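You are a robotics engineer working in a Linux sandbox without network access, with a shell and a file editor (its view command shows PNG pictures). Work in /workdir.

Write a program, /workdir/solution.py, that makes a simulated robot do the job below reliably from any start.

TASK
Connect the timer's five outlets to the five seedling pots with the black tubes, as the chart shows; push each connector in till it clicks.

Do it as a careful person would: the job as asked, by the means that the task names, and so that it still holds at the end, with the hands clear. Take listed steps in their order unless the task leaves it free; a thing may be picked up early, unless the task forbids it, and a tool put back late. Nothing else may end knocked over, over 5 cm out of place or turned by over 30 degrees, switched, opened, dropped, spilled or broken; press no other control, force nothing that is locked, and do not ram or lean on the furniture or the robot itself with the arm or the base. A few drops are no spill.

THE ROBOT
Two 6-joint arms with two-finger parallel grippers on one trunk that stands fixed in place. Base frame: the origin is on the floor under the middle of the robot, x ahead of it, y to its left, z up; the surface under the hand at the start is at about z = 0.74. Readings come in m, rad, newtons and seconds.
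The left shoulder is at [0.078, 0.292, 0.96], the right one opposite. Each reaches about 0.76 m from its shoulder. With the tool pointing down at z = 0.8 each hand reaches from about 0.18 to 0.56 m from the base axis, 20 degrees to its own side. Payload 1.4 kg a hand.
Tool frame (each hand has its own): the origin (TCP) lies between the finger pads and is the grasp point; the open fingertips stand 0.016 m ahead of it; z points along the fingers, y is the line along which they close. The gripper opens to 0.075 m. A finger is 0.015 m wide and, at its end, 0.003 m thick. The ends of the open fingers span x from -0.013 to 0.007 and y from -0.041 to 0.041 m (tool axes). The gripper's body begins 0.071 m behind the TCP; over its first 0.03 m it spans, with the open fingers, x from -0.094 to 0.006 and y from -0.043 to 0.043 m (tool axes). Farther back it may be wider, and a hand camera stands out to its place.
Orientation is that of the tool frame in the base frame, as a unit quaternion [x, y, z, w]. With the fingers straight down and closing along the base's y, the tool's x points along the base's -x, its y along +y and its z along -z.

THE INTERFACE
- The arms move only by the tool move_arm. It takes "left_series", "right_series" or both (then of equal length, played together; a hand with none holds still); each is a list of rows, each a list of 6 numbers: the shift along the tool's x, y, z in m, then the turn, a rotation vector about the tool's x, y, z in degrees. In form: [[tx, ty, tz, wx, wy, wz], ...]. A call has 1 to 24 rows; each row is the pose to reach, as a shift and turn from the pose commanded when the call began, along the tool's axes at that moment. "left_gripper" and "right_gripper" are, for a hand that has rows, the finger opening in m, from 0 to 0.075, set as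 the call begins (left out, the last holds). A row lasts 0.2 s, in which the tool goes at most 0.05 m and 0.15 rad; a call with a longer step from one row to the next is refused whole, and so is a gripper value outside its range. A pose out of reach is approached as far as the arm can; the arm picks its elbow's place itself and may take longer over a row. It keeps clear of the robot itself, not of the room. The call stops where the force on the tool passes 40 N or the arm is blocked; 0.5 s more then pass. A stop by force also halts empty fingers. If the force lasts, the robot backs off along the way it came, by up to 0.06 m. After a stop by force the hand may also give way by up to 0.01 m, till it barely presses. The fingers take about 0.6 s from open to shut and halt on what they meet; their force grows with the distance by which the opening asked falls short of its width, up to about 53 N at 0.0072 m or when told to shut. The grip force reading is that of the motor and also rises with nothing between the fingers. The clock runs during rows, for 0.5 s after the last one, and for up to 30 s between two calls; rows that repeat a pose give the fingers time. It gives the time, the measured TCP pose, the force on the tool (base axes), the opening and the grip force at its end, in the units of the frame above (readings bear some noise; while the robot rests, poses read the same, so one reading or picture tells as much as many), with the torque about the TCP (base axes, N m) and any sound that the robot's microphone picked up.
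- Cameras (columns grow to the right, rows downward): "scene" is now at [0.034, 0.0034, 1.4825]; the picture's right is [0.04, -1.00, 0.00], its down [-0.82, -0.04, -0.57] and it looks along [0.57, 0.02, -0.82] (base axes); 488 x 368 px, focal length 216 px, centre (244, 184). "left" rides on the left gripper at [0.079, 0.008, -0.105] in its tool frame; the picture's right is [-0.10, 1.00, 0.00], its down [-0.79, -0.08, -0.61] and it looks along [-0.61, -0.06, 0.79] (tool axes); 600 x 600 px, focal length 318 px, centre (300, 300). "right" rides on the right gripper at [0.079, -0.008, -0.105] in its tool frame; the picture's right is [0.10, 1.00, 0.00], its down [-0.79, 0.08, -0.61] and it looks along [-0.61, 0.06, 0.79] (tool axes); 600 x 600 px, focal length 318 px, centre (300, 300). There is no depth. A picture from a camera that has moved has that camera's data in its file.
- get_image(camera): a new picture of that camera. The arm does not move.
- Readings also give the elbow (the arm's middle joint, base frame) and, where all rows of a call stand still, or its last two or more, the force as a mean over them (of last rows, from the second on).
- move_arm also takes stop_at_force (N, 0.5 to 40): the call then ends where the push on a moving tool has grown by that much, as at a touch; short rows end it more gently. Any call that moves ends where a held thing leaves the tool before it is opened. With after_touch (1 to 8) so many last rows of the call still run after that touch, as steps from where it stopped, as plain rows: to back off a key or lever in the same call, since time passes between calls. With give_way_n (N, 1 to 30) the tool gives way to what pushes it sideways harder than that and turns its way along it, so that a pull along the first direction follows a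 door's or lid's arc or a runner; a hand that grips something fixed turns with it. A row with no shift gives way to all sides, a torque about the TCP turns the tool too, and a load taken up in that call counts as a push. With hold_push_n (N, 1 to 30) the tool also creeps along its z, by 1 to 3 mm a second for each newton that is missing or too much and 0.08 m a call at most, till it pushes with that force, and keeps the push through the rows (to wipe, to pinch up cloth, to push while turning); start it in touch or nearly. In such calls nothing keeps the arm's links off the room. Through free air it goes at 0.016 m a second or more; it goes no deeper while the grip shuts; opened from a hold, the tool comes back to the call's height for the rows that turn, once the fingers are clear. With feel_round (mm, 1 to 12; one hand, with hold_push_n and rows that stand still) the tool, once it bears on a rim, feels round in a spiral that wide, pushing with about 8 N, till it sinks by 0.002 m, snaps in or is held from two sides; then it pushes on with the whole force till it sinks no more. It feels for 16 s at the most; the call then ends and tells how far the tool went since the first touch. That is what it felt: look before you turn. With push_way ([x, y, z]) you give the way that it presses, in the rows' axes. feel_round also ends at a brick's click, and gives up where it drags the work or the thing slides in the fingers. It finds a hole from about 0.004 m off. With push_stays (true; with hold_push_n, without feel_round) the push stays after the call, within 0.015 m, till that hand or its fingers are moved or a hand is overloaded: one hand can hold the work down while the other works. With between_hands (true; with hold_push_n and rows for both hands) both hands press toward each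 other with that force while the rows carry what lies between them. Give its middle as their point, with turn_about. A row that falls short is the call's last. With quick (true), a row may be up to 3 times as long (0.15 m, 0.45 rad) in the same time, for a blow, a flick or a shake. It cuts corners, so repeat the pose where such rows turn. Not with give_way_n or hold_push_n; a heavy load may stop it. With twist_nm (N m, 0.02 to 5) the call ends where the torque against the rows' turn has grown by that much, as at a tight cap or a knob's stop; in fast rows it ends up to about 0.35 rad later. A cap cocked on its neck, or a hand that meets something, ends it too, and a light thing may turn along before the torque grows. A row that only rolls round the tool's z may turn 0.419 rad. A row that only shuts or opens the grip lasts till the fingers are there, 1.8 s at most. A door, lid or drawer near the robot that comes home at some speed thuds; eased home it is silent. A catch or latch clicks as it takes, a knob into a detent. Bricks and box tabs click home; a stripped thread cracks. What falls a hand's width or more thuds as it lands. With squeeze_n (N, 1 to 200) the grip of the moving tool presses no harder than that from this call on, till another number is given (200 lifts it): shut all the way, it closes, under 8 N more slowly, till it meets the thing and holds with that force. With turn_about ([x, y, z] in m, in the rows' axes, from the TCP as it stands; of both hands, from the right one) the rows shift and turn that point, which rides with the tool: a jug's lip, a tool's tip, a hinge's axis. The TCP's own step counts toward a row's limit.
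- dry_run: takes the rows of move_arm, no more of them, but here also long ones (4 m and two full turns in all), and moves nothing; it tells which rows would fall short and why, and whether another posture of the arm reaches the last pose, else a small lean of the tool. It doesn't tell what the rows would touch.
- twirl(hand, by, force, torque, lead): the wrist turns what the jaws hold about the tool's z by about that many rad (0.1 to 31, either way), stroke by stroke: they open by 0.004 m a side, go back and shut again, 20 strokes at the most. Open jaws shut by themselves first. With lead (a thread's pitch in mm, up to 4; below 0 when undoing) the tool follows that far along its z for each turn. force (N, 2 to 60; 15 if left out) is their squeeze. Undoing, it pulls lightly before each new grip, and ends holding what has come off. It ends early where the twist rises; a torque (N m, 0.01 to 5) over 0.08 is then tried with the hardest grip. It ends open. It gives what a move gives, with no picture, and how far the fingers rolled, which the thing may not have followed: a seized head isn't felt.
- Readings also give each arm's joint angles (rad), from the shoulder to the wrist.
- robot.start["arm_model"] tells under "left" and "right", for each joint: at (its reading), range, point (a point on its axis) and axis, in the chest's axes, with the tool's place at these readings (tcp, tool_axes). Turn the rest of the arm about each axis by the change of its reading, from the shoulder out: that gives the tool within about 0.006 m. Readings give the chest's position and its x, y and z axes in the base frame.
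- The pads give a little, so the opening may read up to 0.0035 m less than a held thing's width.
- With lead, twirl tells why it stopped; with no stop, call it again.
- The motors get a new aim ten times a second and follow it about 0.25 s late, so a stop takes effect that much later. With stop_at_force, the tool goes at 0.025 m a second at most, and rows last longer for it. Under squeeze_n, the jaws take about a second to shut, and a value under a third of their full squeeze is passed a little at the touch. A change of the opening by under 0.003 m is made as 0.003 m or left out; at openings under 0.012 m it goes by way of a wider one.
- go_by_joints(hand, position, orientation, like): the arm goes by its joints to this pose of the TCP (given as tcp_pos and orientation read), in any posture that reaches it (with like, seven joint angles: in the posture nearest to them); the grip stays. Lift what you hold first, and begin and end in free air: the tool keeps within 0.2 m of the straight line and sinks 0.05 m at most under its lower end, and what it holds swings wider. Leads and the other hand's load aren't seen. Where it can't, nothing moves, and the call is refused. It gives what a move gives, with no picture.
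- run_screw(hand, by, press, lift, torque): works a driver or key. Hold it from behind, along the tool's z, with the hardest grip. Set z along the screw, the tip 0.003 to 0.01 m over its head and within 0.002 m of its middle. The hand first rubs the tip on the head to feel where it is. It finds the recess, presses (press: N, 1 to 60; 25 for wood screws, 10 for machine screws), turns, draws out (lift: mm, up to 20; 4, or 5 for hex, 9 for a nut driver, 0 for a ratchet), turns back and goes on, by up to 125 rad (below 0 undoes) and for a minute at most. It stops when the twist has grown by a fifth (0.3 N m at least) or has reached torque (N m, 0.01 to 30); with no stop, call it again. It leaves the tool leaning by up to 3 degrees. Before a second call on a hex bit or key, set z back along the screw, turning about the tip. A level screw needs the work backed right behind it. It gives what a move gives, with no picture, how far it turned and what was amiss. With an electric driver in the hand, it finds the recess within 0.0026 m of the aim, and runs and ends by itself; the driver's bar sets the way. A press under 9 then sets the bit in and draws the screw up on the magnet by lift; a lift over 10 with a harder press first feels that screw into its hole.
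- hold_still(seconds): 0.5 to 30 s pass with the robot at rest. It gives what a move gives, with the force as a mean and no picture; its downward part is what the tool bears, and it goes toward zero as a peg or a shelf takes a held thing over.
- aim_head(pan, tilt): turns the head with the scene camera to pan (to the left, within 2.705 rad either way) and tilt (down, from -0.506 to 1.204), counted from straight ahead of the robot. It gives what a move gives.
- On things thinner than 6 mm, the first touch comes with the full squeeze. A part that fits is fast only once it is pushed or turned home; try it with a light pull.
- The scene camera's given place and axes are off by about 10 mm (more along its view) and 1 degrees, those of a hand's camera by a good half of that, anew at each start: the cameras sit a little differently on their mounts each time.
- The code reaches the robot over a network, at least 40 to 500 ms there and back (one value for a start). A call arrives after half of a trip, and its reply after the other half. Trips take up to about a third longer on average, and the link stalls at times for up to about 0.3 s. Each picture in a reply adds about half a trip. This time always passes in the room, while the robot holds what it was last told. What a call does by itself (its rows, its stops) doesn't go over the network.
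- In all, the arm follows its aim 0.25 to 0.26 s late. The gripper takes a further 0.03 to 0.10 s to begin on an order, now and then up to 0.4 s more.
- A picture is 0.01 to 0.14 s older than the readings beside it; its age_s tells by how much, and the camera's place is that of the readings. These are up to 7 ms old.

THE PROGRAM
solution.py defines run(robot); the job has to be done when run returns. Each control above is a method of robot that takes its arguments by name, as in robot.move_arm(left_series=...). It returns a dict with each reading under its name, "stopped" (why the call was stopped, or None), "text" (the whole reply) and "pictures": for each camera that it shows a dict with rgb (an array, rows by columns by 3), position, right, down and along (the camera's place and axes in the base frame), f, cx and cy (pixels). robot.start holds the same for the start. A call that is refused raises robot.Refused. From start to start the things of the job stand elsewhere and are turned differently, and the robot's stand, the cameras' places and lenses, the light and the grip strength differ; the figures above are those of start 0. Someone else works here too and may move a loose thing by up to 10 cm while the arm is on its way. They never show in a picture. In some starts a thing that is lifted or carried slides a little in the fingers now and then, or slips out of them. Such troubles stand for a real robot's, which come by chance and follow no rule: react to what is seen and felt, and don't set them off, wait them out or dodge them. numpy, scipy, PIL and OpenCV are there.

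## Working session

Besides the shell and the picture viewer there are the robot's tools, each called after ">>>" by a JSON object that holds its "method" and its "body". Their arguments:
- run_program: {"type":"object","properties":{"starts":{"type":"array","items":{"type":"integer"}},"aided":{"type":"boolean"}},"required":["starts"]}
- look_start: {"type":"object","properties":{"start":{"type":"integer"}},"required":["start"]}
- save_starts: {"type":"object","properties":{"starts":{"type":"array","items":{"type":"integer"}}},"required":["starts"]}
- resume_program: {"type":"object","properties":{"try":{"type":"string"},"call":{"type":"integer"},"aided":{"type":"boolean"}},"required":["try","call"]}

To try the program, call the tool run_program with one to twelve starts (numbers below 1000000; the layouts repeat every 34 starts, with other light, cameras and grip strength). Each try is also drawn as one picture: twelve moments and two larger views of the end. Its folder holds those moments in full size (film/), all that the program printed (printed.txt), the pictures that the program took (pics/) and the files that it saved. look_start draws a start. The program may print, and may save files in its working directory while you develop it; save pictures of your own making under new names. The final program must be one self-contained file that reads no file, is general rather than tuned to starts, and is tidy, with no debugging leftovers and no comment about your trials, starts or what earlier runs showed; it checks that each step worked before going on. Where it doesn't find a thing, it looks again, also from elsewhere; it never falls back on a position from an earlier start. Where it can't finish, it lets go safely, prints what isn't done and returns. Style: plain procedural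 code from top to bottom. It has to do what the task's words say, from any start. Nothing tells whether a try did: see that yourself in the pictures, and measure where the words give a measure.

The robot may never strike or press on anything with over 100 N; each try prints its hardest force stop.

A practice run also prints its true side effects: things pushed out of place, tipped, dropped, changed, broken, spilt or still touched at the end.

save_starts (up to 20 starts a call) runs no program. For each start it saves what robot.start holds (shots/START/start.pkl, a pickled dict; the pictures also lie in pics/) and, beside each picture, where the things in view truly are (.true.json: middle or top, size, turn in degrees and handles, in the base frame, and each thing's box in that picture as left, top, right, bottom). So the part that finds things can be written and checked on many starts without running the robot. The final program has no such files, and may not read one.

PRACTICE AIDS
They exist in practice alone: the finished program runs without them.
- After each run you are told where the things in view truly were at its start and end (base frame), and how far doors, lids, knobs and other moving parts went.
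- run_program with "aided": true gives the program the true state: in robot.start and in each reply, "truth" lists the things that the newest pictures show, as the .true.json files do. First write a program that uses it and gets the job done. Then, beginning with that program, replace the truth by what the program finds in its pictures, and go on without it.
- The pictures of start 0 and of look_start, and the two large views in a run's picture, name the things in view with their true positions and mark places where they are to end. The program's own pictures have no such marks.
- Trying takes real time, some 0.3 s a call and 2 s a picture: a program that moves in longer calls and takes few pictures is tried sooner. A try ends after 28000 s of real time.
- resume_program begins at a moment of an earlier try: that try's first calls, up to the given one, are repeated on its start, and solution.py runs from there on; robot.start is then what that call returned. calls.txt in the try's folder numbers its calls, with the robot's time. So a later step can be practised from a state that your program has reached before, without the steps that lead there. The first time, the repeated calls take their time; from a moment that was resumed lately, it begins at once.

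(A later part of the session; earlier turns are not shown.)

```bash
cd /workdir; ls; ls dev dev/p; wc -l dev/p/*.py; ls runs | tail -20
```

```text
dev
pics
runs
shots
solution.py
start0
tmp
dev:
anchor.py
ba.py
ba2.py
base.py
base2.py
build.py
draw.py
ed.py
fingers.py
fitboard.py
fitkin.py
fitkin2.py
kin.py
lg.sh
ortho.py
ov.py
p
p_v1
p_v2
sfm.py
stiff.py
x_collect.py

dev/p:
10_head.py
20_arm.py
30_cal.py
40_see.py
60_setup.py
70_plan.py
80_act.py
90_main.py
  111 dev/p/10_head.py
  176 dev/p/20_arm.py
  180 dev/p/30_cal.py
  135 dev/p/40_see.py
   34 dev/p/60_setup.py
  105 dev/p/70_plan.py
  313 dev/p/80_act.py
   81 dev/p/90_main.py
 1135 total
018_start11
018_start16
018_start18
018_start20
018_start3
018_start4
018_start5
018_start6
018_start8
018_start9
019_start0
019_start1
019_start16
019_start2
020_start0
020_start1
020_start16
020_start2
020_start3
020_start5
```

```bash
cd /workdir; cat dev/p/10_head.py dev/p/20_arm.py
```

```text
"""Connect the drip timer's five outlets to the seedling pots as the chart shows.

The hand cameras are calibrated on the fingertips and on the board's ten holes. Then, line by line, one end of
a tube is picked up, tugged to see which connector is its other end, and both ends are pushed in till they click.
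Lengths are in metres. A yaw of 0 points into the board (the base's +x).
"""
import itertools
from types import SimpleNamespace

import cv2
import numpy as np
from scipy.optimize import least_squares, linear_sum_assignment
from scipy.spatial.transform import Rotation
import pickle, os, traceback  #D
np.set_printoptions(precision=4, suppress=True, linewidth=220)  #D
LOG = open('log.txt', 'w') if 'runs' in os.getcwd() else None  #D
def note(*a): print(*a, file=LOG, flush=True)  #D
def mm(v): return (np.asarray(v) * 1000).round(1)  #D

SIDES = ('left', 'right')
OUTWARD = {'left': 1, 'right': -1}
OTHER = {'left': 'right', 'right': 'left'}
FORWARD, LEFT, UP = np.eye(3)

# The board, measured from the hole of outlet 3: outlets 1 to 5, then the pots' sockets from left to right.
HOLES = np.array([[0, 0.0362 * k, 0] for k in (2, 1, 0, -1, -2)]
                 + [[0, y, 0.032] for y in (0.2521, 0.1663, -0.1661, -0.2516, -0.3371)])
TABLE_Z = 0.74
OUTLET_HEIGHT = 0.035

# A connector, along its axis from its middle: rings (station, radius) of the six-sided body and of the nipple.
BODY = ((-0.019, 0.0037), (-0.009, 0.007), (0.011, 0.007), (0.013, 0.0055))
NIPPLE = ((0.013, 0.0025), (0.0205, 0.0025), (0.023, 0.0018))
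NOSE = 0.023
SPAN = 0.495  # between the hands when they hold the ends of a straight tube
LYING_Z = TABLE_Z + 0.006

# The arms: the joints that exist, their stiffness (N m / rad) and how far friction lets them trail (rad).
JOINTS = [0, 1, 3, 4, 5, 6]
STIFFNESS = np.array([80.0, 80.0, 80.0, 10.0, 10.0, 10.0])
TRAIL = np.array([0.005, 0.012, 0.009, 0.009, 0.010, 0.008])
WRIST_HANGS = 3.17  # sum of the pitch joints at which the hand's weight swings through the wrist's backlash
WIDE = 0.075
FINGERTIP = np.array([0.0055, 0.0, 0.0157])  # the lowest corner of the fingers, in the tool frame
FLEX = 0.00033  # how far the links give for each newton of push

# The gripper's shape in the tool frame: a finger's (z, front edge, thickness), and corners of the body and camera.
FINGER = ((0.016, -0.005, 0.003), (0.006, -0.013, 0.005), (-0.004, -0.022, 0.007), (-0.017, -0.033, 0.013),
          (-0.031, -0.045, 0.021), (-0.047, -0.065, 0.03))
HAND = np.array([[x, side * y, z] for side in (-1, 1) for x, y, z in (
    (-0.1, 0.05, -0.057), (-0.05, 0.05, -0.065), (0.006, 0.05, -0.071), (-0.1, 0.05, -0.11), (0.03, 0.04, -0.17), (0.1, 0.025, -0.112))])

# Ways of taking hold, as (cost, twist from the connector's heading, tilt, lean). Only the firm ones serve for pushing.
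TILT = 36.0
FIRM_GRASPS = sorted((abs(twist) / 30 + abs(lean) / 10, twist, TILT, lean) for twist in (0, -15, 15, -30, 30) for lean in (0, -10, 10))
ANY_GRASPS = sorted((abs(twist) / 30 + abs(lean) / 14 + flip / 360 + (TILT - tilt) / 60, twist + flip, tilt, lean)
                    for twist in (0, -20, 20, -40, 40) for flip in (0, 180) for tilt in (TILT, 12.0) for lean in (0, -14, 14, -28, 28))

SIGHT = 0.3  # how steeply the hand's camera looks down on a held nipple
SEARCH = 0.001 * np.array([0, 0, 0, 1.6, 3.0, 2.2, 0.3, -1.4, -3.0, -2.6, -0.8, 0.6])  # how far beside the hole the nipple strokes

# One arm's part of the calibration, and how uncertain each number is at first.
OFFSETS, BACKLASH, LEAN, SHIFT = slice(0, 6), 6, slice(7, 9), slice(9, 12)
MOUNT_SHIFT, MOUNT_TURN, LOCAL = slice(12, 15), slice(15, 18), slice(18, 24)
ARM_SPREAD = np.repeat([0.04, 0.012, 0.015, 0.006, 0.012, 0.011, 0.0012, 0.003], [6, 1, 2, 3, 3, 3, 3, 3])
BOARD_SPREAD = np.array([0.025, 0.025, 0.002, 0.04])


class GiveUp(Exception):
    """The job cannot be carried on."""


# ---------------------------------------------------------------- geometry

def turn(vector):
    return cv2.Rodrigues(np.asarray(vector, float))[0]


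def turn_vector(matrix):
    return Rotation.from_matrix(matrix).as_rotvec()


def wrap(degrees):
    return (degrees + 180) % 360 - 180


def heading(yaw):
    return np.array([np.cos(np.radians(yaw)), np.sin(np.radians(yaw)), 0.0])


def tool_axes(yaw, tilt, lean=0.0):
    """Fingers down, tilted forward along the heading and leaned about it."""
    return Rotation.from_euler('ZXY', [yaw, lean, 180 - tilt], degrees=True).as_matrix()


def difference(one, other):
    """How far two sightings of a connector lie apart, with a turn of 25 degrees counted as a centimetre."""
    return np.linalg.norm((one.centre - other.centre)[:2]) + 0.0004 * abs(wrap(one.yaw - other.yaw))


def describe(job, c): return '(%.0f %.0f %.0f y%.0f c%.2f)' % (*(1000 * from_board(job, c.centre) + [0, 0, 29]), c.yaw, getattr(c, 'clutter', 0))  #D
def on_board(job, points, board=None):
    """Board coordinates to base coordinates."""
    board = job.cal[:4] if board is None else board
    return np.asarray(points) @ turn(UP * board[3]).T + board[:3]


def from_board(job, points):
    return (np.asarray(points) - job.cal[:3]) @ turn(UP * job.cal[3])


# ---------------------------------------------------------------- arms

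def new_arm(start, side):
    model = start['arm_model'][side]
    axes = np.array(model['axis'])[JOINTS]
    first = 4 + len(ARM_SPREAD) * SIDES.index(side)
    return SimpleNamespace(
        side=side, part=slice(first, first + len(ARM_SPREAD)), chest=np.array(start['chest position']),
        axes=axes / np.linalg.norm(axes, axis=1)[:, None], points=np.array(model['point'])[JOINTS],
        zero=np.array(model['at'])[JOINTS], limits=np.array(model['range'])[JOINTS].T, tcp=np.array(model['tcp']),
        tool=Rotation.from_matrix(np.array(model['tool_axes']).T).as_matrix(),
        command=np.array(start[side + '_joint angles'])[JOINTS], lag=np.array([TRAIL, -TRAIL]))


def kinematics(arm, q):
    """Nominal tool position, tool axes and Jacobian."""
    axes, points, rotation, origin = np.zeros((6, 3)), np.zeros((6, 3)), np.eye(3), arm.chest
    for j in range(6):
        axes[j], points[j] = rotation @ arm.axes[j], rotation @ arm.points[j] + origin
        rotation = rotation @ turn(arm.axes[j] * (q[j] - arm.zero[j]))
        origin = points[j] - rotation @ arm.points[j]
    tcp = rotation @ arm.tcp + origin
    return tcp, rotation @ arm.tool, np.vstack([np.cross(axes, tcp - points).T, axes.T])


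def calibrated(arm, cal, q):
    """Where the tool really is when the joints read q."""
    c = cal[arm.part]
    actual = q + c[OFFSETS]
    actual[3] += c[BACKLASH] * np.tanh((WRIST_HANGS - q[1:4].sum()) / 0.05)
    tcp, axes, jacobian = kinematics(arm, actual)
    lean, shoulder = turn([*c[LEAN], 0]), arm.chest + arm.points[0]
    return shoulder + lean @ (tcp - shoulder) + c[SHIFT] + c[LOCAL][:3], turn(c[LOCAL][3:]) @ lean @ axes, jacobian


def joints(job, side):
    return np.array(job.reading[side + '_joint angles'])[JOINTS]


def hand_pose(job, side):
    """The tool's real pose now; the TCP reading is finer than the joint readings."""
    arm, q = job.arms[side], joints(job, side)
    tcp, axes, _ = calibrated(arm, job.cal, q)
    return tcp + job.reading[side + '_tcp_pos'] - kinematics(arm, q)[0], axes


def solve(job, side, position, axes, q=None):
    """Joint readings for a real pose, within the limits and with the position first; also how far they miss it."""
    arm = job.arms[side]
    low, high = arm.limits + [[0.07], [-0.07]]
    low[2] = 0.45
    if q is None:
        wrist = position - 0.17 * axes[:, 2] - 0.04 * axes[:, 0] - arm.points[0]
        q = np.array([-np.arctan2(wrist[1], wrist[0]), 0.6, 1.7, 0.6, 1.57, 0.0])
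    weight = np.repeat([1.0, 0.08], 3)
    for _ in range(40):
        tcp, tool, jacobian = calibrated(arm, job.cal, q)
        error = np.r_[position - tcp, turn_vector(axes @ tool.T)] * weight
        jacobian, free = jacobian * weight[:, None], np.ones(6, bool)
        for _ in range(2):
            step = np.linalg.solve((jacobian * free).T @ (jacobian * free) + 2e-5 * np.eye(6), error @ jacobian * free)
            free &= ~(((q <= low) & (step < 0)) | ((q >= high) & (step > 0)))
        if np.abs(step).max() < 1e-4:
            break
        q = np.clip(q + step * min(1.0, 0.4 / np.abs(step).max()), low, high)
    return q, np.linalg.norm(error)


def play(job, paths, grip=None, speed=0.04):
    """Send commanded joint paths (one for each moving hand) as rows. Returns False if the robot stopped early."""
    poses = {}
    for side, path in paths.items():
        arm = job.arms[side]
        poses[side] = [(arm.command, *kinematics(arm, arm.command)[:2])]
        for q in path:
            last, tcp, tool = poses[side][-1]
            goal = kinematics(arm, q)
            count = int(max(np.linalg.norm(goal[0] - tcp) / speed, np.linalg.norm(turn_vector(tool.T @ goal[1])) / 0.13,
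                            np.abs(q - last).max() / 0.2)) + 1
            poses[side] += [(k, *kinematics(arm, k)[:2]) for k in np.linspace(last, q, count + 1)[1:]]
    length = max(len(series) for series in poses.values())
    for first in range(0, length - 1, 24):
        call = {}
        for side, series in poses.items():
            series = (series + series[-1:] * length)[first:min(first + 25, length)]
            _, origin, frame = series[0]
            call[side + '_series'] = [[*map(float, (tcp - origin) @ frame),
                                       *map(float, np.degrees(turn_vector(frame.T @ tool)))] for _, tcp, tool in series[1:]]
            job.arms[side].command = series[-1][0]
            if grip is not None:
                call[side + '_gripper'] = float(grip)
        job.reading = job.robot.move_arm(**call)
        job.heard += str(job.reading.get('heard', ''))
        odd = [l for l in job.reading['text'].split('\n') if not l.startswith(('left_', 'right_', 'chest', 'head', 'time_s', 'left joints', 'right joints', 'truth', 'stops so far'))]  #D
        job.calls += 1  #D
        if job.reading['time_s'] > MAXTIME and grip != WIDE: raise GiveUp('time')  #D
        if odd: note('   call', job.calls, 't', job.reading['time_s'], odd)  #D
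        if job.reading['stopped'] or 'out of reach' in job.reading['text']:
            job.reading = job.robot.hold_still(seconds=1.0)
            job.calls += 1  #D
            for side in paths:
                job.arms[side].command = joints(job, side) - job.arms[side].lag.mean(0)
            return False
    return True


def line_to(job, side, waypoints, speed=0.04):
    """Joint readings along straight lines through real poses, from where the hand is."""
    q, path = joints(job, side), []
    position, axes = hand_pose(job, side)
    for goal, goal_axes in waypoints:
        swing = turn_vector(goal_axes @ axes.T)
        count = int(max(np.linalg.norm(goal - position) / (0.95 * speed), np.linalg.norm(swing) / 0.12)) + 1
        for k in np.arange(1, count + 1) / count:
            q, _ = solve(job, side, position + k * (goal - position), turn(k * swing) @ axes, q)
            path.append(q)
        position, axes = goal, goal_axes
    return path


def lead(job, side, path):
    """Commands that bring the joints to these readings in spite of sag and friction, and the way each joint last goes."""
    arm, q = job.arms[side], joints(job, side)
    lag, way, commands = q - arm.command, np.zeros(6), []
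    lag = np.clip(lag, arm.lag.min(0) - 0.005, arm.lag.max(0) + 0.005)
    for goal in path:
        moves = np.abs(goal - q) > 0.003
        way = np.where(moves, np.sign(goal - q), way)
        lag = np.where(moves, np.where(way > 0, arm.lag[1], arm.lag[0]), lag)
        q = np.where(moves, goal, q)
        commands.append(goal - lag)
    return commands, way


def move(job, routes, grip=None, speed=0.04, free=True, rest=0):
    """Move hands through real poses. In free air the joints' lag is learned from where they come to rest."""
    led = {side: lead(job, side, line_to(job, side, route, speed)) for side, route in routes.items()}
    done = play(job, {side: path + path[-1:] * rest for side, (path, _) in led.items()}, grip, min(0.047, 1.5 * speed))
    for side, (_, way) in led.items() if done and free else ():
        arm = job.arms[side]
        surprise = joints(job, side) - arm.command - np.where(way > 0, arm.lag[1], arm.lag[0])
        note('   moved', side, 'call', job.calls, 't', job.reading['time_s'], 'err', mm(hand_pose(job, side)[0] - routes[side][-1][0]), 'surprise', mm(surprise).round(0), way.astype(int))  #D
        if np.abs(surprise).max() > 0.04:
            note('   ASTRAY', side, mm(surprise).round(0), 'call', job.calls)  #D
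            arm.command = joints(job, side) - arm.lag.mean(0)
            move(job, {side: routes[side][-1:]}, free=False, rest=rest)
        else:
            arm.lag += np.clip(surprise, -0.015, 0.015) * np.abs(way) * np.array([0.25 - 0.1 * way, 0.25 + 0.1 * way])
    return done


def steer(job, side, position, axes):
    """A short step that also makes up for what the last one missed."""
    now = solve(job, side, *hand_pose(job, side), joints(job, side))[0]
    return play(job, {side: [job.arms[side].command + solve(job, side, position, axes, now)[0] - now]}, speed=0.025)


def set_grip(job, side, opening):
    play(job, {side: [job.arms[side].command] * 3}, opening)
    return job.reading[side + '_opening']


def transit(job, side, position, axes, height=0.88):
    """Waypoints up to a clear height, across and down to a pose."""
    here, here_axes = hand_pose(job, side)
    if np.linalg.norm((position - here)[:2]) < 0.03:
        return [(position, axes)]
    route = [(np.r_[here[:2], height], here_axes)] if here[2] < height - 0.01 else []
    route += [(np.r_[position[:2], height], axes)] if position[2] < height - 0.01 else []
    return route + [(position, axes)]


def parking(job, side):
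    return transit(job, side, np.array([0.27, 0.48 * OUTWARD[side], 1.02]), tool_axes(0, 10), 0.95)
```

```bash
cd /workdir; cat dev/p/30_cal.py dev/p/40_see.py dev/p/60_setup.py
```

```text
# ---------------------------------------------------------------- pictures and calibration

def project(view, points):
    local = (np.asarray(points) - view.position) @ view.axes
    return local[..., :2] / np.maximum(local[..., 2:], 0.01) * view.f + view.centre


def rectify(view, image, origin, down, across, shape):
    """Resample a picture on a plane: row i and column j lie at origin + i * down + j * across."""
    i, j = np.indices(shape)[..., None]
    pixels = project(view, origin + i * down + j * across).astype(np.float32)
    return cv2.remap(image, pixels[..., 0], pixels[..., 1], cv2.INTER_LINEAR)


def new_view(picture):
    return SimpleNamespace(
        rgb=np.asarray(picture['rgb'], np.float32), f=picture['f'], centre=np.array([picture['cx'], picture['cy']]) - 0.5,
        position=np.array(picture['position']), axes=np.c_[picture['right'], picture['down'], picture['along']])


def placed(view, cal):
    """A hand camera's view at the pose that this calibration gives it."""
    c = cal[view.arm.part]
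    tcp, tool, _ = calibrated(view.arm, cal, view.q)
    return SimpleNamespace(**{**vars(view), 'tcp': tcp + tool @ view.fine, 'tool': tool,
                              'position': tcp + tool @ (view.mount + c[MOUNT_SHIFT]),
                              'axes': tool @ turn(c[MOUNT_TURN]) @ view.mount_axes})


def take_picture(job, side):
    reply = job.robot.get_image(camera=side)
    view = new_view(reply['pictures'][side])
    job.calls += 1  #D
    view.truth = reply.get('truth'); view.call = job.calls; view.opening = job.reading[side + '_opening']  #D
    view.arm, view.q = job.arms[side], joints(job, side)
    tcp, tool, _ = kinematics(view.arm, view.q)
    view.mount, view.mount_axes = (view.position - tcp) @ tool, tool.T @ view.axes
    view.fine = (job.reading[side + '_tcp_pos'] - tcp) @ tool
    if LOG: pickle.dump((SimpleNamespace(**{**vars(view), 'rgb': view.rgb.astype(np.uint8)}), job.cal, job.cov, {k: v for k, v in job.reading.items() if k not in ('pictures', 'truth', 'text')}), open('view%04d.pkl' % job.calls, 'wb'))  #D
    return view


def slopes(predict, cal, arm):
    value = predict(cal).ravel()
    jacobian = np.zeros((len(value), len(cal)))
    for k in [*range(4), *range(len(cal))[arm.part]]:
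        jacobian[:, k] = (predict(cal + 1e-5 * np.eye(len(cal))[k]).ravel() - value) / 1e-5
    return value, jacobian


def absorb(job, arm, predict, measured, noise):
    """Iterated Kalman update of the calibration with measured pixels."""
    cal = job.cal
    for _ in range(3):
        value, jacobian = slopes(predict, cal, arm)
        gain = np.linalg.solve(jacobian @ job.cov @ jacobian.T + noise ** 2 * np.eye(len(value)), jacobian @ job.cov).T
        cal = job.cal + gain @ (np.ravel(measured) - value + jacobian @ (cal - job.cal))
    cov = job.cov - gain @ jacobian @ job.cov
    job.cal, job.cov = cal, (cov + cov.T) / 2
    note('   absorbed', len(value) // 2, 'points, rms px', np.sqrt(np.mean((predict(cal).ravel() - np.ravel(measured)) ** 2)).round(2), 'local', mm(cal[arm.part][LOCAL]))  #D


def find_dots(job, view):
    """Pixels of dark dots in a light surround, of the holes' size, on the plane of the board's face."""
    step = 0.0005
    origin = on_board(job, [0, 0.36, 0.1])
    down, across = -UP * step, (on_board(job, -LEFT) - on_board(job, 0 * LEFT)) * step
    face = cv2.GaussianBlur(rectify(view, view.rgb[..., 0] + view.rgb[..., 2], origin, down, across, (340, 1620)), (0, 0), 1.2)
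    i, j = np.indices((25, 25)) - 12
    radius = np.hypot(i, j)
    ring = cv2.erode(face, (np.abs(radius - 11) < 0.8).astype(np.uint8))
    core = cv2.filter2D(face, -1, (radius < 4) / np.sum(radius < 4))
    contrast = (ring - core) / (ring + core + 20)
    dots = []
    for row, column in np.argwhere((contrast > 0.07) & (contrast == cv2.dilate(contrast, np.ones((15, 15))))):
        spot = np.array([column, row], float)
        for _ in range(4):
            patch = cv2.getRectSubPix(face, (25, 25), tuple(spot))
            weight = np.clip(0.8 * ring[row, column] + 0.2 * core[row, column] - patch, 0, None) * (radius < 10.5) + 1e-9
            spot += np.array([np.sum(weight * j), np.sum(weight * i)]) / weight.sum()
        dots.append(project(view, origin + spot[1] * down + spot[0] * across))
    return np.array(dots).reshape(-1, 2)


def match_dots(expected, spread, dots, candidates):
    """The likeliest pairing of holes with dots: each single pair is tried and extended greedily."""
    def likelihoods(mean, cov, pairs):
        scores = np.full((len(HOLES), len(dots)), -np.inf)
        for h in set(candidates) - set(pairs):
            block = cov[2 * h:2 * h + 2, 2 * h:2 * h + 2]
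            miss = dots - mean[2 * h:2 * h + 2]
            distance = np.sum(miss @ np.linalg.inv(block) * miss, axis=1)
            scores[h] = np.where(distance < 20, 8 - 0.5 * distance - 0.5 * np.log(np.linalg.det(block)), -np.inf)
        scores[:, list(pairs.values())] = -np.inf
        return scores

    best, best_total = {}, 3.0
    for h, d in np.argwhere(np.isfinite(likelihoods(expected, spread, {}))):
        mean, cov, pairs, total = expected, spread, {}, 0.0
        scores = likelihoods(mean, cov, pairs)
        while not pairs or scores[h, d] > 0:
            total, pairs[h], rows = total + scores[h, d], d, slice(2 * h, 2 * h + 2)
            gain = cov[:, rows] @ np.linalg.inv(cov[rows, rows])
            mean, cov = mean + gain @ (dots[d] - mean[rows]), cov - gain @ cov[rows]
            scores = likelihoods(mean, cov, pairs)
            h, d = np.unravel_index(scores.argmax(), scores.shape)
        if total > best_total:
            best, best_total = pairs, total
    return best


def register(job, view):
    """Refine the calibration on the free holes that a picture shows. Returns the placed view, with their pixels."""
    local = np.arange(len(job.cal))[view.arm.part][LOCAL]
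    job.cal, job.cov = job.cal.copy(), job.cov.copy()
    job.cal[local], job.cov[local], job.cov[:, local] = 0, 0, 0
    job.cov[local, local] = ARM_SPREAD[LOCAL] ** 2 * (9 if abs(view.q[1:4].sum() - WRIST_HANGS) < 0.12 else 1)

    def predict(cal):
        return project(placed(view, cal), on_board(job, HOLES, cal[:4]))

    expected, jacobian = slopes(predict, job.cal, view.arm)
    candidates = [h for h in range(len(HOLES)) if h not in job.plugged and np.abs(expected[2 * h:2 * h + 2] - 300).max() < 380]
    dots = find_dots(job, placed(view, job.cal))
    pairs = match_dots(expected, jacobian @ job.cov @ jacobian.T + np.eye(len(expected)), dots, candidates)
    note('   holes', view.arm.side, 'call', view.call, sorted(map(int, pairs)), 'of', len(dots), 'dots')  #D
    if pairs:
        absorb(job, view.arm, lambda cal: predict(cal)[list(pairs)], dots[list(pairs.values())], 0.4)
    view = placed(view, job.cal)
    view.holes = {h: dots[d] for h, d in pairs.items()}
    return view


def find_fingertips(views):
    """Pixels of the two open fingertips: the gripper is what stays dark in all of a hand's pictures."""
    light = np.max([cv2.GaussianBlur(view.rgb.max(2), (0, 0), 0.6) for view in views], axis=0)
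    level = 0.5 * (np.median(light[480:580, 240:360]) + np.percentile(light[160:300, 130:470], 30))
    dark = cv2.resize(light, None, fx=4, fy=4, interpolation=cv2.INTER_CUBIC) < level
    labels = cv2.connectedComponents(cv2.morphologyEx(dark.astype(np.uint8), cv2.MORPH_OPEN, np.ones((7, 7))))[1]
    gripper = labels == np.bincount(labels[1900:2300, 960:1440].ravel())[1:].argmax() + 1
    tips = []
    for columns in (slice(0, 1200), slice(1200, 2400)):
        rows, across = np.nonzero(gripper[:, columns])
        end = rows < rows.min() + 10
        tips.append([(across[end].mean() + columns.start + 0.5) / 4 - 0.5, rows.min() / 4 - 0.5])
    return np.array(tips)


def calibrate_mount(job, views):
    tips = FINGERTIP + np.outer([-0.5, 0.5], LEFT) * (job.reading[views[0].arm.side + '_opening'] + 0.0032)

    def predict(cal):
        view = placed(views[-1], cal)
        return project(view, view.tcp + tips @ view.tool.T)

    found = find_fingertips(views)
    note('   tips', found.ravel(), predict(job.cal).ravel())  #D
    if np.abs(found - predict(job.cal)).max() > 110 or abs(np.diff(found - predict(job.cal), axis=0)[0, 1]) > 8:
        return False
    absorb(job, views[0].arm, predict, found, 0.5)
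    return True


def find_board(job):
    """The rough place of outlet 3, from the green timer in the head camera's picture."""
    for pan, tilt in ((0.0, 0.95), (0.4, 0.85), (-0.4, 0.85), (0.0, 0.7)):
        job.reading = job.robot.aim_head(pan=pan, tilt=tilt)
        view = new_view(job.robot.get_image(camera='scene')['pictures']['scene'])
        job.calls += 2  #D
        origin, step = np.array([0.85, 0.6, TABLE_Z + 0.06]), 0.004
        top = rectify(view, view.rgb, origin, -FORWARD * step, -LEFT * step, (160, 300))
        green = np.clip(((top[..., 1] - top[..., [0, 2]].max(2)) / (top.sum(2) + 30) - 0.04) / 0.05, 0, 1)
        score = cv2.blur(green, (48, 22)) - 1.3 * (cv2.blur(green, (72, 36)) - 0.407 * cv2.blur(green, (48, 22)))
        row, column = np.unravel_index(score.argmax(), score.shape)
        note('board score', score.max(), origin[0] - row * step - 0.02, origin[1] - column * step)  #D
        if score.max() > 0.4:
            return np.array([origin[0] - row * step - 0.02, origin[1] - column * step, TABLE_Z + OUTLET_HEIGHT, 0.0])
    raise GiveUp('the timer was not found')


# ---------------------------------------------------------------- seeing connectors

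def classify(view):
    """Adds for each pixel its share of orange, how lit it is, and its weight: a dark one may be a tube in front."""
    rgb = view.rgb / view.arm.gray
    orange = (rgb[..., 0] - rgb[..., 2]) / 1.24
    total = rgb[..., 2] + 0.64 * orange
    view.orange = np.clip(orange / np.maximum(total, 0.6), 0, 1).astype(np.float32)
    view.lit = np.clip((total - 0.35) / 0.35, 0, 1).astype(np.float32)
    view.weight, view.bare = np.maximum(view.lit, 0.4), view.lit * (1 - view.orange)
    return view


def connector_axes(yaw, pitch=0.0):
    return Rotation.from_euler('ZY', [yaw, -pitch], degrees=True).as_matrix()


def silhouette(view, centre, axes, pixels):
    """Signed distance of pixels from a connector's outline."""
    angles = np.radians(np.arange(0, 360, 60))
    distance = np.inf
    for rings in (BODY, NIPPLE):
        points = np.array([[station, radius * np.cos(a), radius * np.sin(a)] for station, radius in rings for a in angles])
        corners = project(view, centre + points @ axes.T)
        corners = corners[cv2.convexHull(corners.astype(np.float32), returnPoints=False)[:, 0]]
        normals = (np.roll(corners, -1, 0) - corners)[:, ::-1] * [1, -1]
        normals /= np.linalg.norm(normals, axis=1)[:, None] + 1e-9
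        distance = np.minimum(distance, (pixels @ normals.T - np.sum(normals * corners, axis=1)).max(1))
    return distance


def fit_connector(view, centre, axes, spread):
    """Fit the outline to the picture. spread: how far it may shift along (m) and turn about (rad) its own axes."""
    middle = project(view, centre)
    scale = view.f / max(np.linalg.norm(centre - view.position), 0.08)
    low, high = np.clip([middle - 0.05 * scale, middle + 0.05 * scale], 0, 599).astype(int)
    pixels = np.mgrid[low[0]:high[0] + 1, low[1]:high[1] + 1].reshape(2, -1).T
    pixels = pixels[silhouette(view, centre, axes, pixels) < 0.009 * scale + 2]
    orange, weight = view.orange[pixels[:, 1], pixels[:, 0]], view.weight[pixels[:, 1], pixels[:, 0]]

    def pose(p):
        return centre + axes @ (p * spread)[:3], axes @ turn([0, *(p * spread)[4:]]) @ turn(p[3] * spread[3] * FORWARD)

    def misfit(p):
        return np.r_[(0.5 - 0.5 * np.tanh(silhouette(view, *pose(p), pixels) / 1.1) - orange) * weight, p]

    best = least_squares(misfit, np.full(6, 1e-3), method='lm', xtol=1e-3, ftol=1e-3, max_nfev=140)
    centre, axes = pose(best.x)
    distance = silhouette(view, centre, axes, pixels)
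    inside, border = distance < 0, (distance > 0.7) & (distance < 0.7 + 0.003 * scale)
    return SimpleNamespace(
        centre=centre, axes=axes, yaw=np.degrees(np.arctan2(axes[1, 0], axes[0, 0])), pixels=pixels[distance < 1],
        misfit=best.cost - 0.5 * np.sum((orange * weight) ** 2), score=np.sum(weight * (2 * orange - 1) * inside) / max(inside.sum(), 150e-6 * scale ** 2),
        spill=np.sum((weight * orange)[border]) / max(border.sum(), 1), distance=view.f / scale, side=view.arm.side)


def find_root(view, centre, axes):
    """Where the black tube leaves a held connector's tail, as (y, z) from where it is expected, and how clearly."""
    step, corner = 0.0002, np.array([-0.023, 0.008, 0.013])
    tint = view.rgb @ ([1, 0, -1] / view.arm.gray).astype(np.float32)
    tail = rectify(view, tint, centre + axes @ corner, -step * axes[:, 2], -step * axes[:, 1], (131, 81))
    i, j = np.indices((61, 61)) - 30
    radius = step * np.hypot(i, j)
    arch, core = (i < 0.3 * np.abs(j)) & (np.abs(radius - 0.004) < 0.0008), radius < 0.0026
    outer, inner = (cv2.filter2D(tail, -1, mask / mask.sum())[15:-15, 20:-20] for mask in (arch, core))
    score = (outer - inner) / (np.abs(outer) + np.abs(inner) + 0.1)
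    row, column = np.unravel_index(score.argmax(), score.shape)
    return corner[1:] - step * np.array([column + 20, row + 15]), score.max()


def sample(view, image, connector, stations, offsets):
    """The mean of a picture over a grid of places along and beside a connector."""
    points = np.array([[s, o, -0.002] for s in stations for o in offsets])
    pixels = np.clip(project(view, connector.centre + points @ connector.axes.T).round(), 0, 599).astype(int)
    return image[pixels[:, 1], pixels[:, 0]].mean()


def seated(job, view, hole):
    """The share of orange where a connector in this hole would be seen."""
    spot = SimpleNamespace(centre=on_board(job, HOLES[hole] + [-0.013, 0, 0.002]), axes=turn(UP * job.cal[3]))
    return max(sample(view, view.orange, spot, np.linspace(-0.008, 0.008, 5) + along, np.linspace(-0.003, 0.003, 3) + aside)
               for along in (-0.005, 0, 0.005) for aside in (-0.005, 0, 0.005))


def orange_bars(view, origin, shape, step=0.0015):
    """Places and directions of connector-sized orange bars on the table, the clearest first."""
    top = rectify(view, view.weight * (2 * view.orange - 1), origin, -FORWARD * step, -LEFT * step, shape)
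    grid = -step * (np.moveaxis(np.indices((31, 31)), 0, 2) - 15)
    scores = []
    for yaw in range(0, 180, 15):
        along, across = np.abs(grid @ heading(yaw)[:2]), np.abs(grid @ heading(yaw + 90)[:2])
        body, flanks = (along < 0.014) & (across < 0.0055), (along < 0.014) & (np.abs(across - 0.0115) < 0.0025)
        scores.append(cv2.filter2D(top, -1, body / body.sum() - 0.3 * flanks / flanks.sum()))
    best = np.max(scores, axis=0)
    peaks = sorted(np.argwhere((best > 0.4) & (best == cv2.dilate(best, np.ones((9, 9))))), key=lambda peak: -best[tuple(peak)])
    return [(origin - step * np.array([i, j, 0]), 15 * np.argmax([s[i, j] for s in scores])) for i, j in peaks]


def find_connectors(job, view, near=None):
    """The connectors that lie free in front of the board, or only those within a few centimetres of a place."""
    classify(view)
    origin, shape = (job.cal[:2] + [0.15, 0.68], (400, 860)) if near is None else (near[:2] + 0.075, (100, 100))
    for h in job.plugged:
        ends = project(view, on_board(job, HOLES[h] + [[0.004, 0, 0], [-0.03, 0, 0]])).round().astype(int)
        width = 0.02 * view.f / np.linalg.norm(on_board(job, HOLES[h]) - view.position)
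        cv2.line(view.weight, tuple(map(int, ends[0])), tuple(map(int, ends[1])), 0, int(width) + 2)
    found = []
    for _ in range(2):
        for centre, yaw in orange_bars(view, np.r_[origin, LYING_Z], shape):
            x, y, _ = from_board(job, centre)
            column, row = np.clip(project(view, centre).round(), 0, 599).astype(int)
            if (x > -0.002 and -0.4 < y < 0.31) or view.weight[row, column] == 0:
                continue
            fits = [fit_connector(view, centre + shift * heading(way), connector_axes(way), [0.01, 0.01, 0.005, 0, 0.12, 0.4])
                    for way in (yaw, yaw + 180) for shift in (-0.002, 0.008)]
            fit = max(fits, key=lambda f: f.score - 2 * f.spill - 0.2 * sample(view, view.lit, f, [-0.022, -0.025, -0.028], [0]))
            if fit.score > 0.35:
                sight = fit.centre - view.position
                fit.centre = fit.centre + sight * max(LYING_Z - fit.centre[2], 0) / sight[2]
                beside = [sample(view, view.lit, fit, np.linspace(-0.014, 0.004, 7), [offset]) for offset in (-0.016, -0.012, 0, 0.012, 0.016)]
                fit.clutter = fit.spill + 1 - (min(beside) + np.mean(beside)) / 2
                view.weight[fit.pixels[:, 1], fit.pixels[:, 0]] = 0
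                found.append(fit)
    return found


def merge(sightings):
    """One entry for each connector, from the nearer and clearer view."""
    merged = []
    for new in sorted(sightings, key=lambda c: c.distance / c.score):
        if all(old.side == new.side or np.linalg.norm((old.centre - new.centre)[:2]) > 0.025 for old in merged):
            merged.append(new)
    return merged


# ---------------------------------------------------------------- getting to know the place

def look_from(job, side, place, yaw, tilt):
    """Take a picture with the hand at a place given as (x, y from outlet 3, height over the floor)."""
    position = np.r_[on_board(job, [place[0], place[1], 0])[:2], place[2]]
    move(job, {side: transit(job, side, position, tool_axes(yaw, tilt), 0.0)}, WIDE, rest=1)
    return register(job, take_picture(job, side))


def calibrate_hand(job, side):
    """Look at the board from several sides. Returns the views."""
    out, views = OUTWARD[side], []
    for shift in (0.0, -0.03, 0.02):
        for x, y, z, yaw, tilt in ((-0.16, 0.13, 0.92, 0, 25), (-0.12, 0.0, 0.87, -10, 36),
                                   (-0.12, 0.14, 0.87, 35, 30), (-0.11, 0.25, 0.86, -15, 36), (-0.08, 0.08, 1.04, -10, 55)):
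            views.append(look_from(job, side, (x + shift, (y + shift) * out, z - shift), yaw * out, tilt))
        if sum(len(view.holes) >= 3 for view in views) >= 3 and calibrate_mount(job, views):
            return views
    raise GiveUp('the %s camera could not be calibrated on the board' % side)


def overhead(job, side):
    position = on_board(job, [-0.23, 0.24 * OUTWARD[side], 0])
    return transit(job, side, np.array([max(position[0], 0.23), position[1], 1.02]), tool_axes(0, 12), 0.92)


def new_job(robot):
    return SimpleNamespace(
        robot=robot, reading=robot.start, heard='', arms={side: new_arm(robot.start, side) for side in SIDES},
        calls=0,  #D
        cal=np.zeros(4 + 2 * len(ARM_SPREAD)), cov=np.diag(np.r_[BOARD_SPREAD, ARM_SPREAD, ARM_SPREAD] ** 2),
        partner={}, plugged=set(), hands=[], above={}, free=[], holds={}, loose={}, expected={}, tried=[])
```

```bash
cd /workdir; cat dev/p/70_plan.py dev/p/90_main.py
```

```text
# ---------------------------------------------------------------- choosing what to do

def collides(job, position, axes, opening, margin=0.004):
    """Whether the gripper at this pose would touch the table, the board or a connector that is plugged in."""
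    fingers = [[x, side * (opening / 2 + thickness), z] for z, front, thickness in FINGER for x in (0.006, front) for side in (-1, 1)]
    x, y, z = from_board(job, position + np.vstack([fingers, HAND]) @ axes.T).T
    top = np.where((np.abs(y + 0.045) < 0.355) & (x > -margin), np.where(x > 0.015, 0.105, 0.046), -1.0)
    for hole in HOLES[list(job.plugged)]:
        top = np.where((x > -0.05) & (np.abs(y - hole[1]) < 0.012), np.maximum(top, hole[2] + 0.01), top)
    return np.any(z < top) or np.any(z[len(fingers):] < 0.012 - OUTLET_HEIGHT)


def reaches(job, side, position, axes):
    return solve(job, side, position, axes)[1] < 0.002


def grasp_pose(connector, grasp):
    """The fingertips stand on the table beside the connector, a little behind its middle."""
    yaw = connector.yaw + grasp.twist
    axes = tool_axes(yaw, grasp.tilt, grasp.lean)
    drop = 0.0062 - 0.006 * abs(np.sin(np.radians(grasp.lean)))
    return connector.centre - 0.006 * heading(connector.yaw) - drop * UP - axes @ FINGERTIP, axes


def attempts(job, place, radius):
    """The grasps that have been tried near a place."""
    return [grasp for where, grasp in job.tried if np.linalg.norm(where - place) < radius]


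def find_grasp(job, connector, sides, styles):
    """The best of these ways of taking hold that one of the hands can make, and that has not often failed here."""
    options = []
    for side in sides:
        awkward = np.clip(-OUTWARD[side] * (connector.centre[1] / 0.3 + 0.5 * heading(connector.yaw)[1]), -0.3, 2)
        earlier = [grasp.style for grasp in attempts(job, connector.centre, 0.015) if grasp.side == side]
        for style in styles if sum(style in styles for style in earlier) < 3 or styles is ANY_GRASPS else ():
            cost, twist, tilt, lean = style
            options.append(SimpleNamespace(
                side=side, style=style, twist=twist, tilt=tilt, lean=lean, firm=style in FIRM_GRASPS,
                opening=0.026 + 0.0002 * abs(wrap(2 * twist) / 2) - 0.0001 * abs(lean),
                cost=cost + awkward + len(earlier) + 1.5 * earlier.count(style)))
    for grasp in sorted(options, key=lambda option: option.cost):
        position, axes = grasp_pose(connector, grasp)
        if not collides(job, position, axes, grasp.opening) and reaches(job, grasp.side, position, axes):
            return grasp
    return None


def hands_for(job, hole):
    position, axes = on_board(job, HOLES[hole] + [-0.025, 0, 0.01]), tool_axes(np.degrees(job.cal[3]), TILT)
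    return [side for side in SIDES if reaches(job, side, position, axes)]


def nearer_hand(connector):
    """The hand on the side to which a connector points."""
    return 'left' if heading(connector.yaw)[1] > 0 else 'right'


def choose_first_end(job):
    """A connector that is near the board (or in danger at the table's edge), clear of others and easy to take, and the grasp for it."""
    options = [(np.inf, None, None)]
    for connector in job.free:
        side = nearer_hand(connector)
        grasp = (find_grasp(job, connector, [side], FIRM_GRASPS) or find_grasp(job, connector, [side], ANY_GRASPS)
                 or find_grasp(job, connector, [OTHER[side]], ANY_GRASPS))
        if grasp:
            x = from_board(job, connector.centre)[0]
            cost = (-10 * x * (x > -0.24) + 2.5 * connector.clutter + 2 * OUTWARD[side] * connector.centre[1]
                    + 0.4 * grasp.cost + (not grasp.firm) + (grasp.side != side) + 0.7 * len(attempts(job, connector.centre, 0.03)))
            options.append((cost, connector, grasp))
    return min(options, key=lambda option: option[0])[1:]


def choose_spot(job, side, sides, pivot, length):
    """A clear place for the held connector, with its tube drawn out from a pivot, where one of these hands can take it.

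    Returns the spot and the hand's pose for laying it there.
    """
    (tcp, tool), lying, spots = job.holds[side].pose, job.holds[side].lying, []
    for slack, yaw in itertools.product(np.arange(-0.02, 0.2, 0.02), range(-180, 180, 2)):
        centre = np.r_[(pivot + (length - slack) * heading(yaw))[:2], LYING_Z]
        x, y, _ = from_board(job, centre)
        if -0.22 < x < -0.05 and -0.39 < y < 0.48:
            spot, view = SimpleNamespace(centre=centre, yaw=yaw, axes=connector_axes(yaw)), job.above['left' if y > 0 else 'right']
            clutter = 1 - sample(view, view.bare, spot, np.linspace(-0.025, 0.025, 9), np.linspace(-0.022, 0.022, 9))
            spot.cost = 10 * clutter + 10 * abs(slack) + 5 * difference(spot, lying) + 0.5 * len(attempts(job, centre, 0.02))
            spots.append(spot)
    fallback = None
    for spot in sorted(spots, key=lambda spot: spot.cost)[:250]:
        swing = turn(UP * np.radians(spot.yaw - lying.yaw))
        position, axes = spot.centre + swing @ (tcp - lying.centre), swing @ tool
        if not collides(job, position, axes, 0.03) and reaches(job, side, position, axes):
            fallback = fallback or (spot, position, axes)
            if find_grasp(job, spot, sides, FIRM_GRASPS[:9]):
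                return spot, position, axes
    return fallback or (lying, tcp, tool)


def follow(job, expected, anchor):
    """The free connector that is nearest to where the loose end of a plugged tube is expected."""
    candidates = [c for c in job.free if np.linalg.norm(c.centre - anchor) < SPAN + 0.03]
    note('   follow', describe(job, expected), sorted((round(difference(c, expected), 3), describe(job, c)) for c in candidates)[:3])  #D
    return min(candidates, key=lambda c: difference(c, expected), default=None)


# ---------------------------------------------------------------- the job

def plug_held(job, holes):
    """Plug in what the hands hold, each into its hole, and lay down what cannot be plugged in as it is held."""
    for side, hole in sorted(holes.items(), key=lambda item: item[1]):
        if holding(job, side) and job.holds[side].tip is not None and side in job.hands[hole]:
            insert(job, side, hole)
    if all([holding(job, side) for side in SIDES]):
        spread(job, SPAN - 0.02)
    for side, hole in holes.items():
        if holding(job, side):
            lay_down(job, side, job.hands[hole], job.partner[hole] if job.partner[hole] in job.plugged else None)
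        if hole not in job.plugged:
            job.expected[hole] = job.loose[side]


def start_line(job, line):
    """Take the two ends of one tube, one in each hand, and plug them into the holes of a line."""
    holes = dict(zip(SIDES, sorted(line, key=lambda hole: -HOLES[hole, 1])))
    connector, grasp = choose_first_end(job)
    if connector is None or not secure(job, connector, grasp):
        return
    side, other = grasp.side, OTHER[grasp.side]
    for _ in range(3 if side == nearer_hand(job.holds[side].lying) else 0):
        mate = tug(job, side)
        grasp = mate and (find_grasp(job, mate, [other], FIRM_GRASPS) or find_grasp(job, mate, [other], ANY_GRASPS))
        if not grasp or secure(job, mate, grasp) or not holding(job, side):
            break
    if holding(job, side) and holding(job, other) and joined(job):
        plug_held(job, holes)
    for side in SIDES:
        if holding(job, side):
            lay_down(job, side, [side])


def finish_line(job, hole):
    """Plug in the loose end of a tube whose other end is in the line's other hole."""
    mate = follow(job, job.expected[hole], on_board(job, HOLES[job.partner[hole]]))
    grasp = mate and (find_grasp(job, mate, job.hands[hole], FIRM_GRASPS) or find_grasp(job, mate, SIDES, ANY_GRASPS))
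    if grasp and take(job, mate, grasp):
        plug_held(job, {grasp.side: hole})


def connect_all(job):
    for _ in range(40):
        survey(job)
        empty = [hole for hole in job.partner if hole not in job.plugged]
        if not empty:
            return
        if len(job.plugged) >= 2 * MAXLINES: raise GiveUp('enough')  #D
        halves = [hole for hole in empty if job.partner[hole] in job.plugged]
        if halves:
            finish_line(job, halves[0])
        else:
            socket = min((hole for hole in empty if hole >= 5), key=lambda hole: abs(HOLES[hole, 1]))
            start_line(job, (job.partner[socket], socket))
    raise GiveUp('too many attempts have failed')


def run(robot):
    job = new_job(robot)
    try:
        move(job, {side: parking(job, side) for side in SIDES}, WIDE)
        job.cal[:4] = find_board(job)
        views = []
        for side in SIDES:
            views += calibrate_hand(job, side)
            move(job, {side: parking(job, side)})
        for outlet, socket in [(3, 6), (0, 7), (2, 8), (1, 5), (4, 9)]:
            job.partner[outlet], job.partner[socket] = socket, outlet
        job.hands = [hands_for(job, hole) for hole in range(len(HOLES))]
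        note('HANDS', [''.join(s[0] for s in h) for h in job.hands], job.cal[:4])  #D
        connect_all(job)
        print('All five lines are connected.')
    except GiveUp as reason:
        print('Not done:', reason)
    except Exception:  #D
        note(traceback.format_exc()); print(traceback.format_exc()[-600:])  #D
    print('plugged', len(job.plugged), 'time', job.reading['time_s'])  #D
    move(job, {side: parking(job, side) for side in SIDES}, WIDE)
MAXLINES = 5; MAXTIME = 900  #D
```

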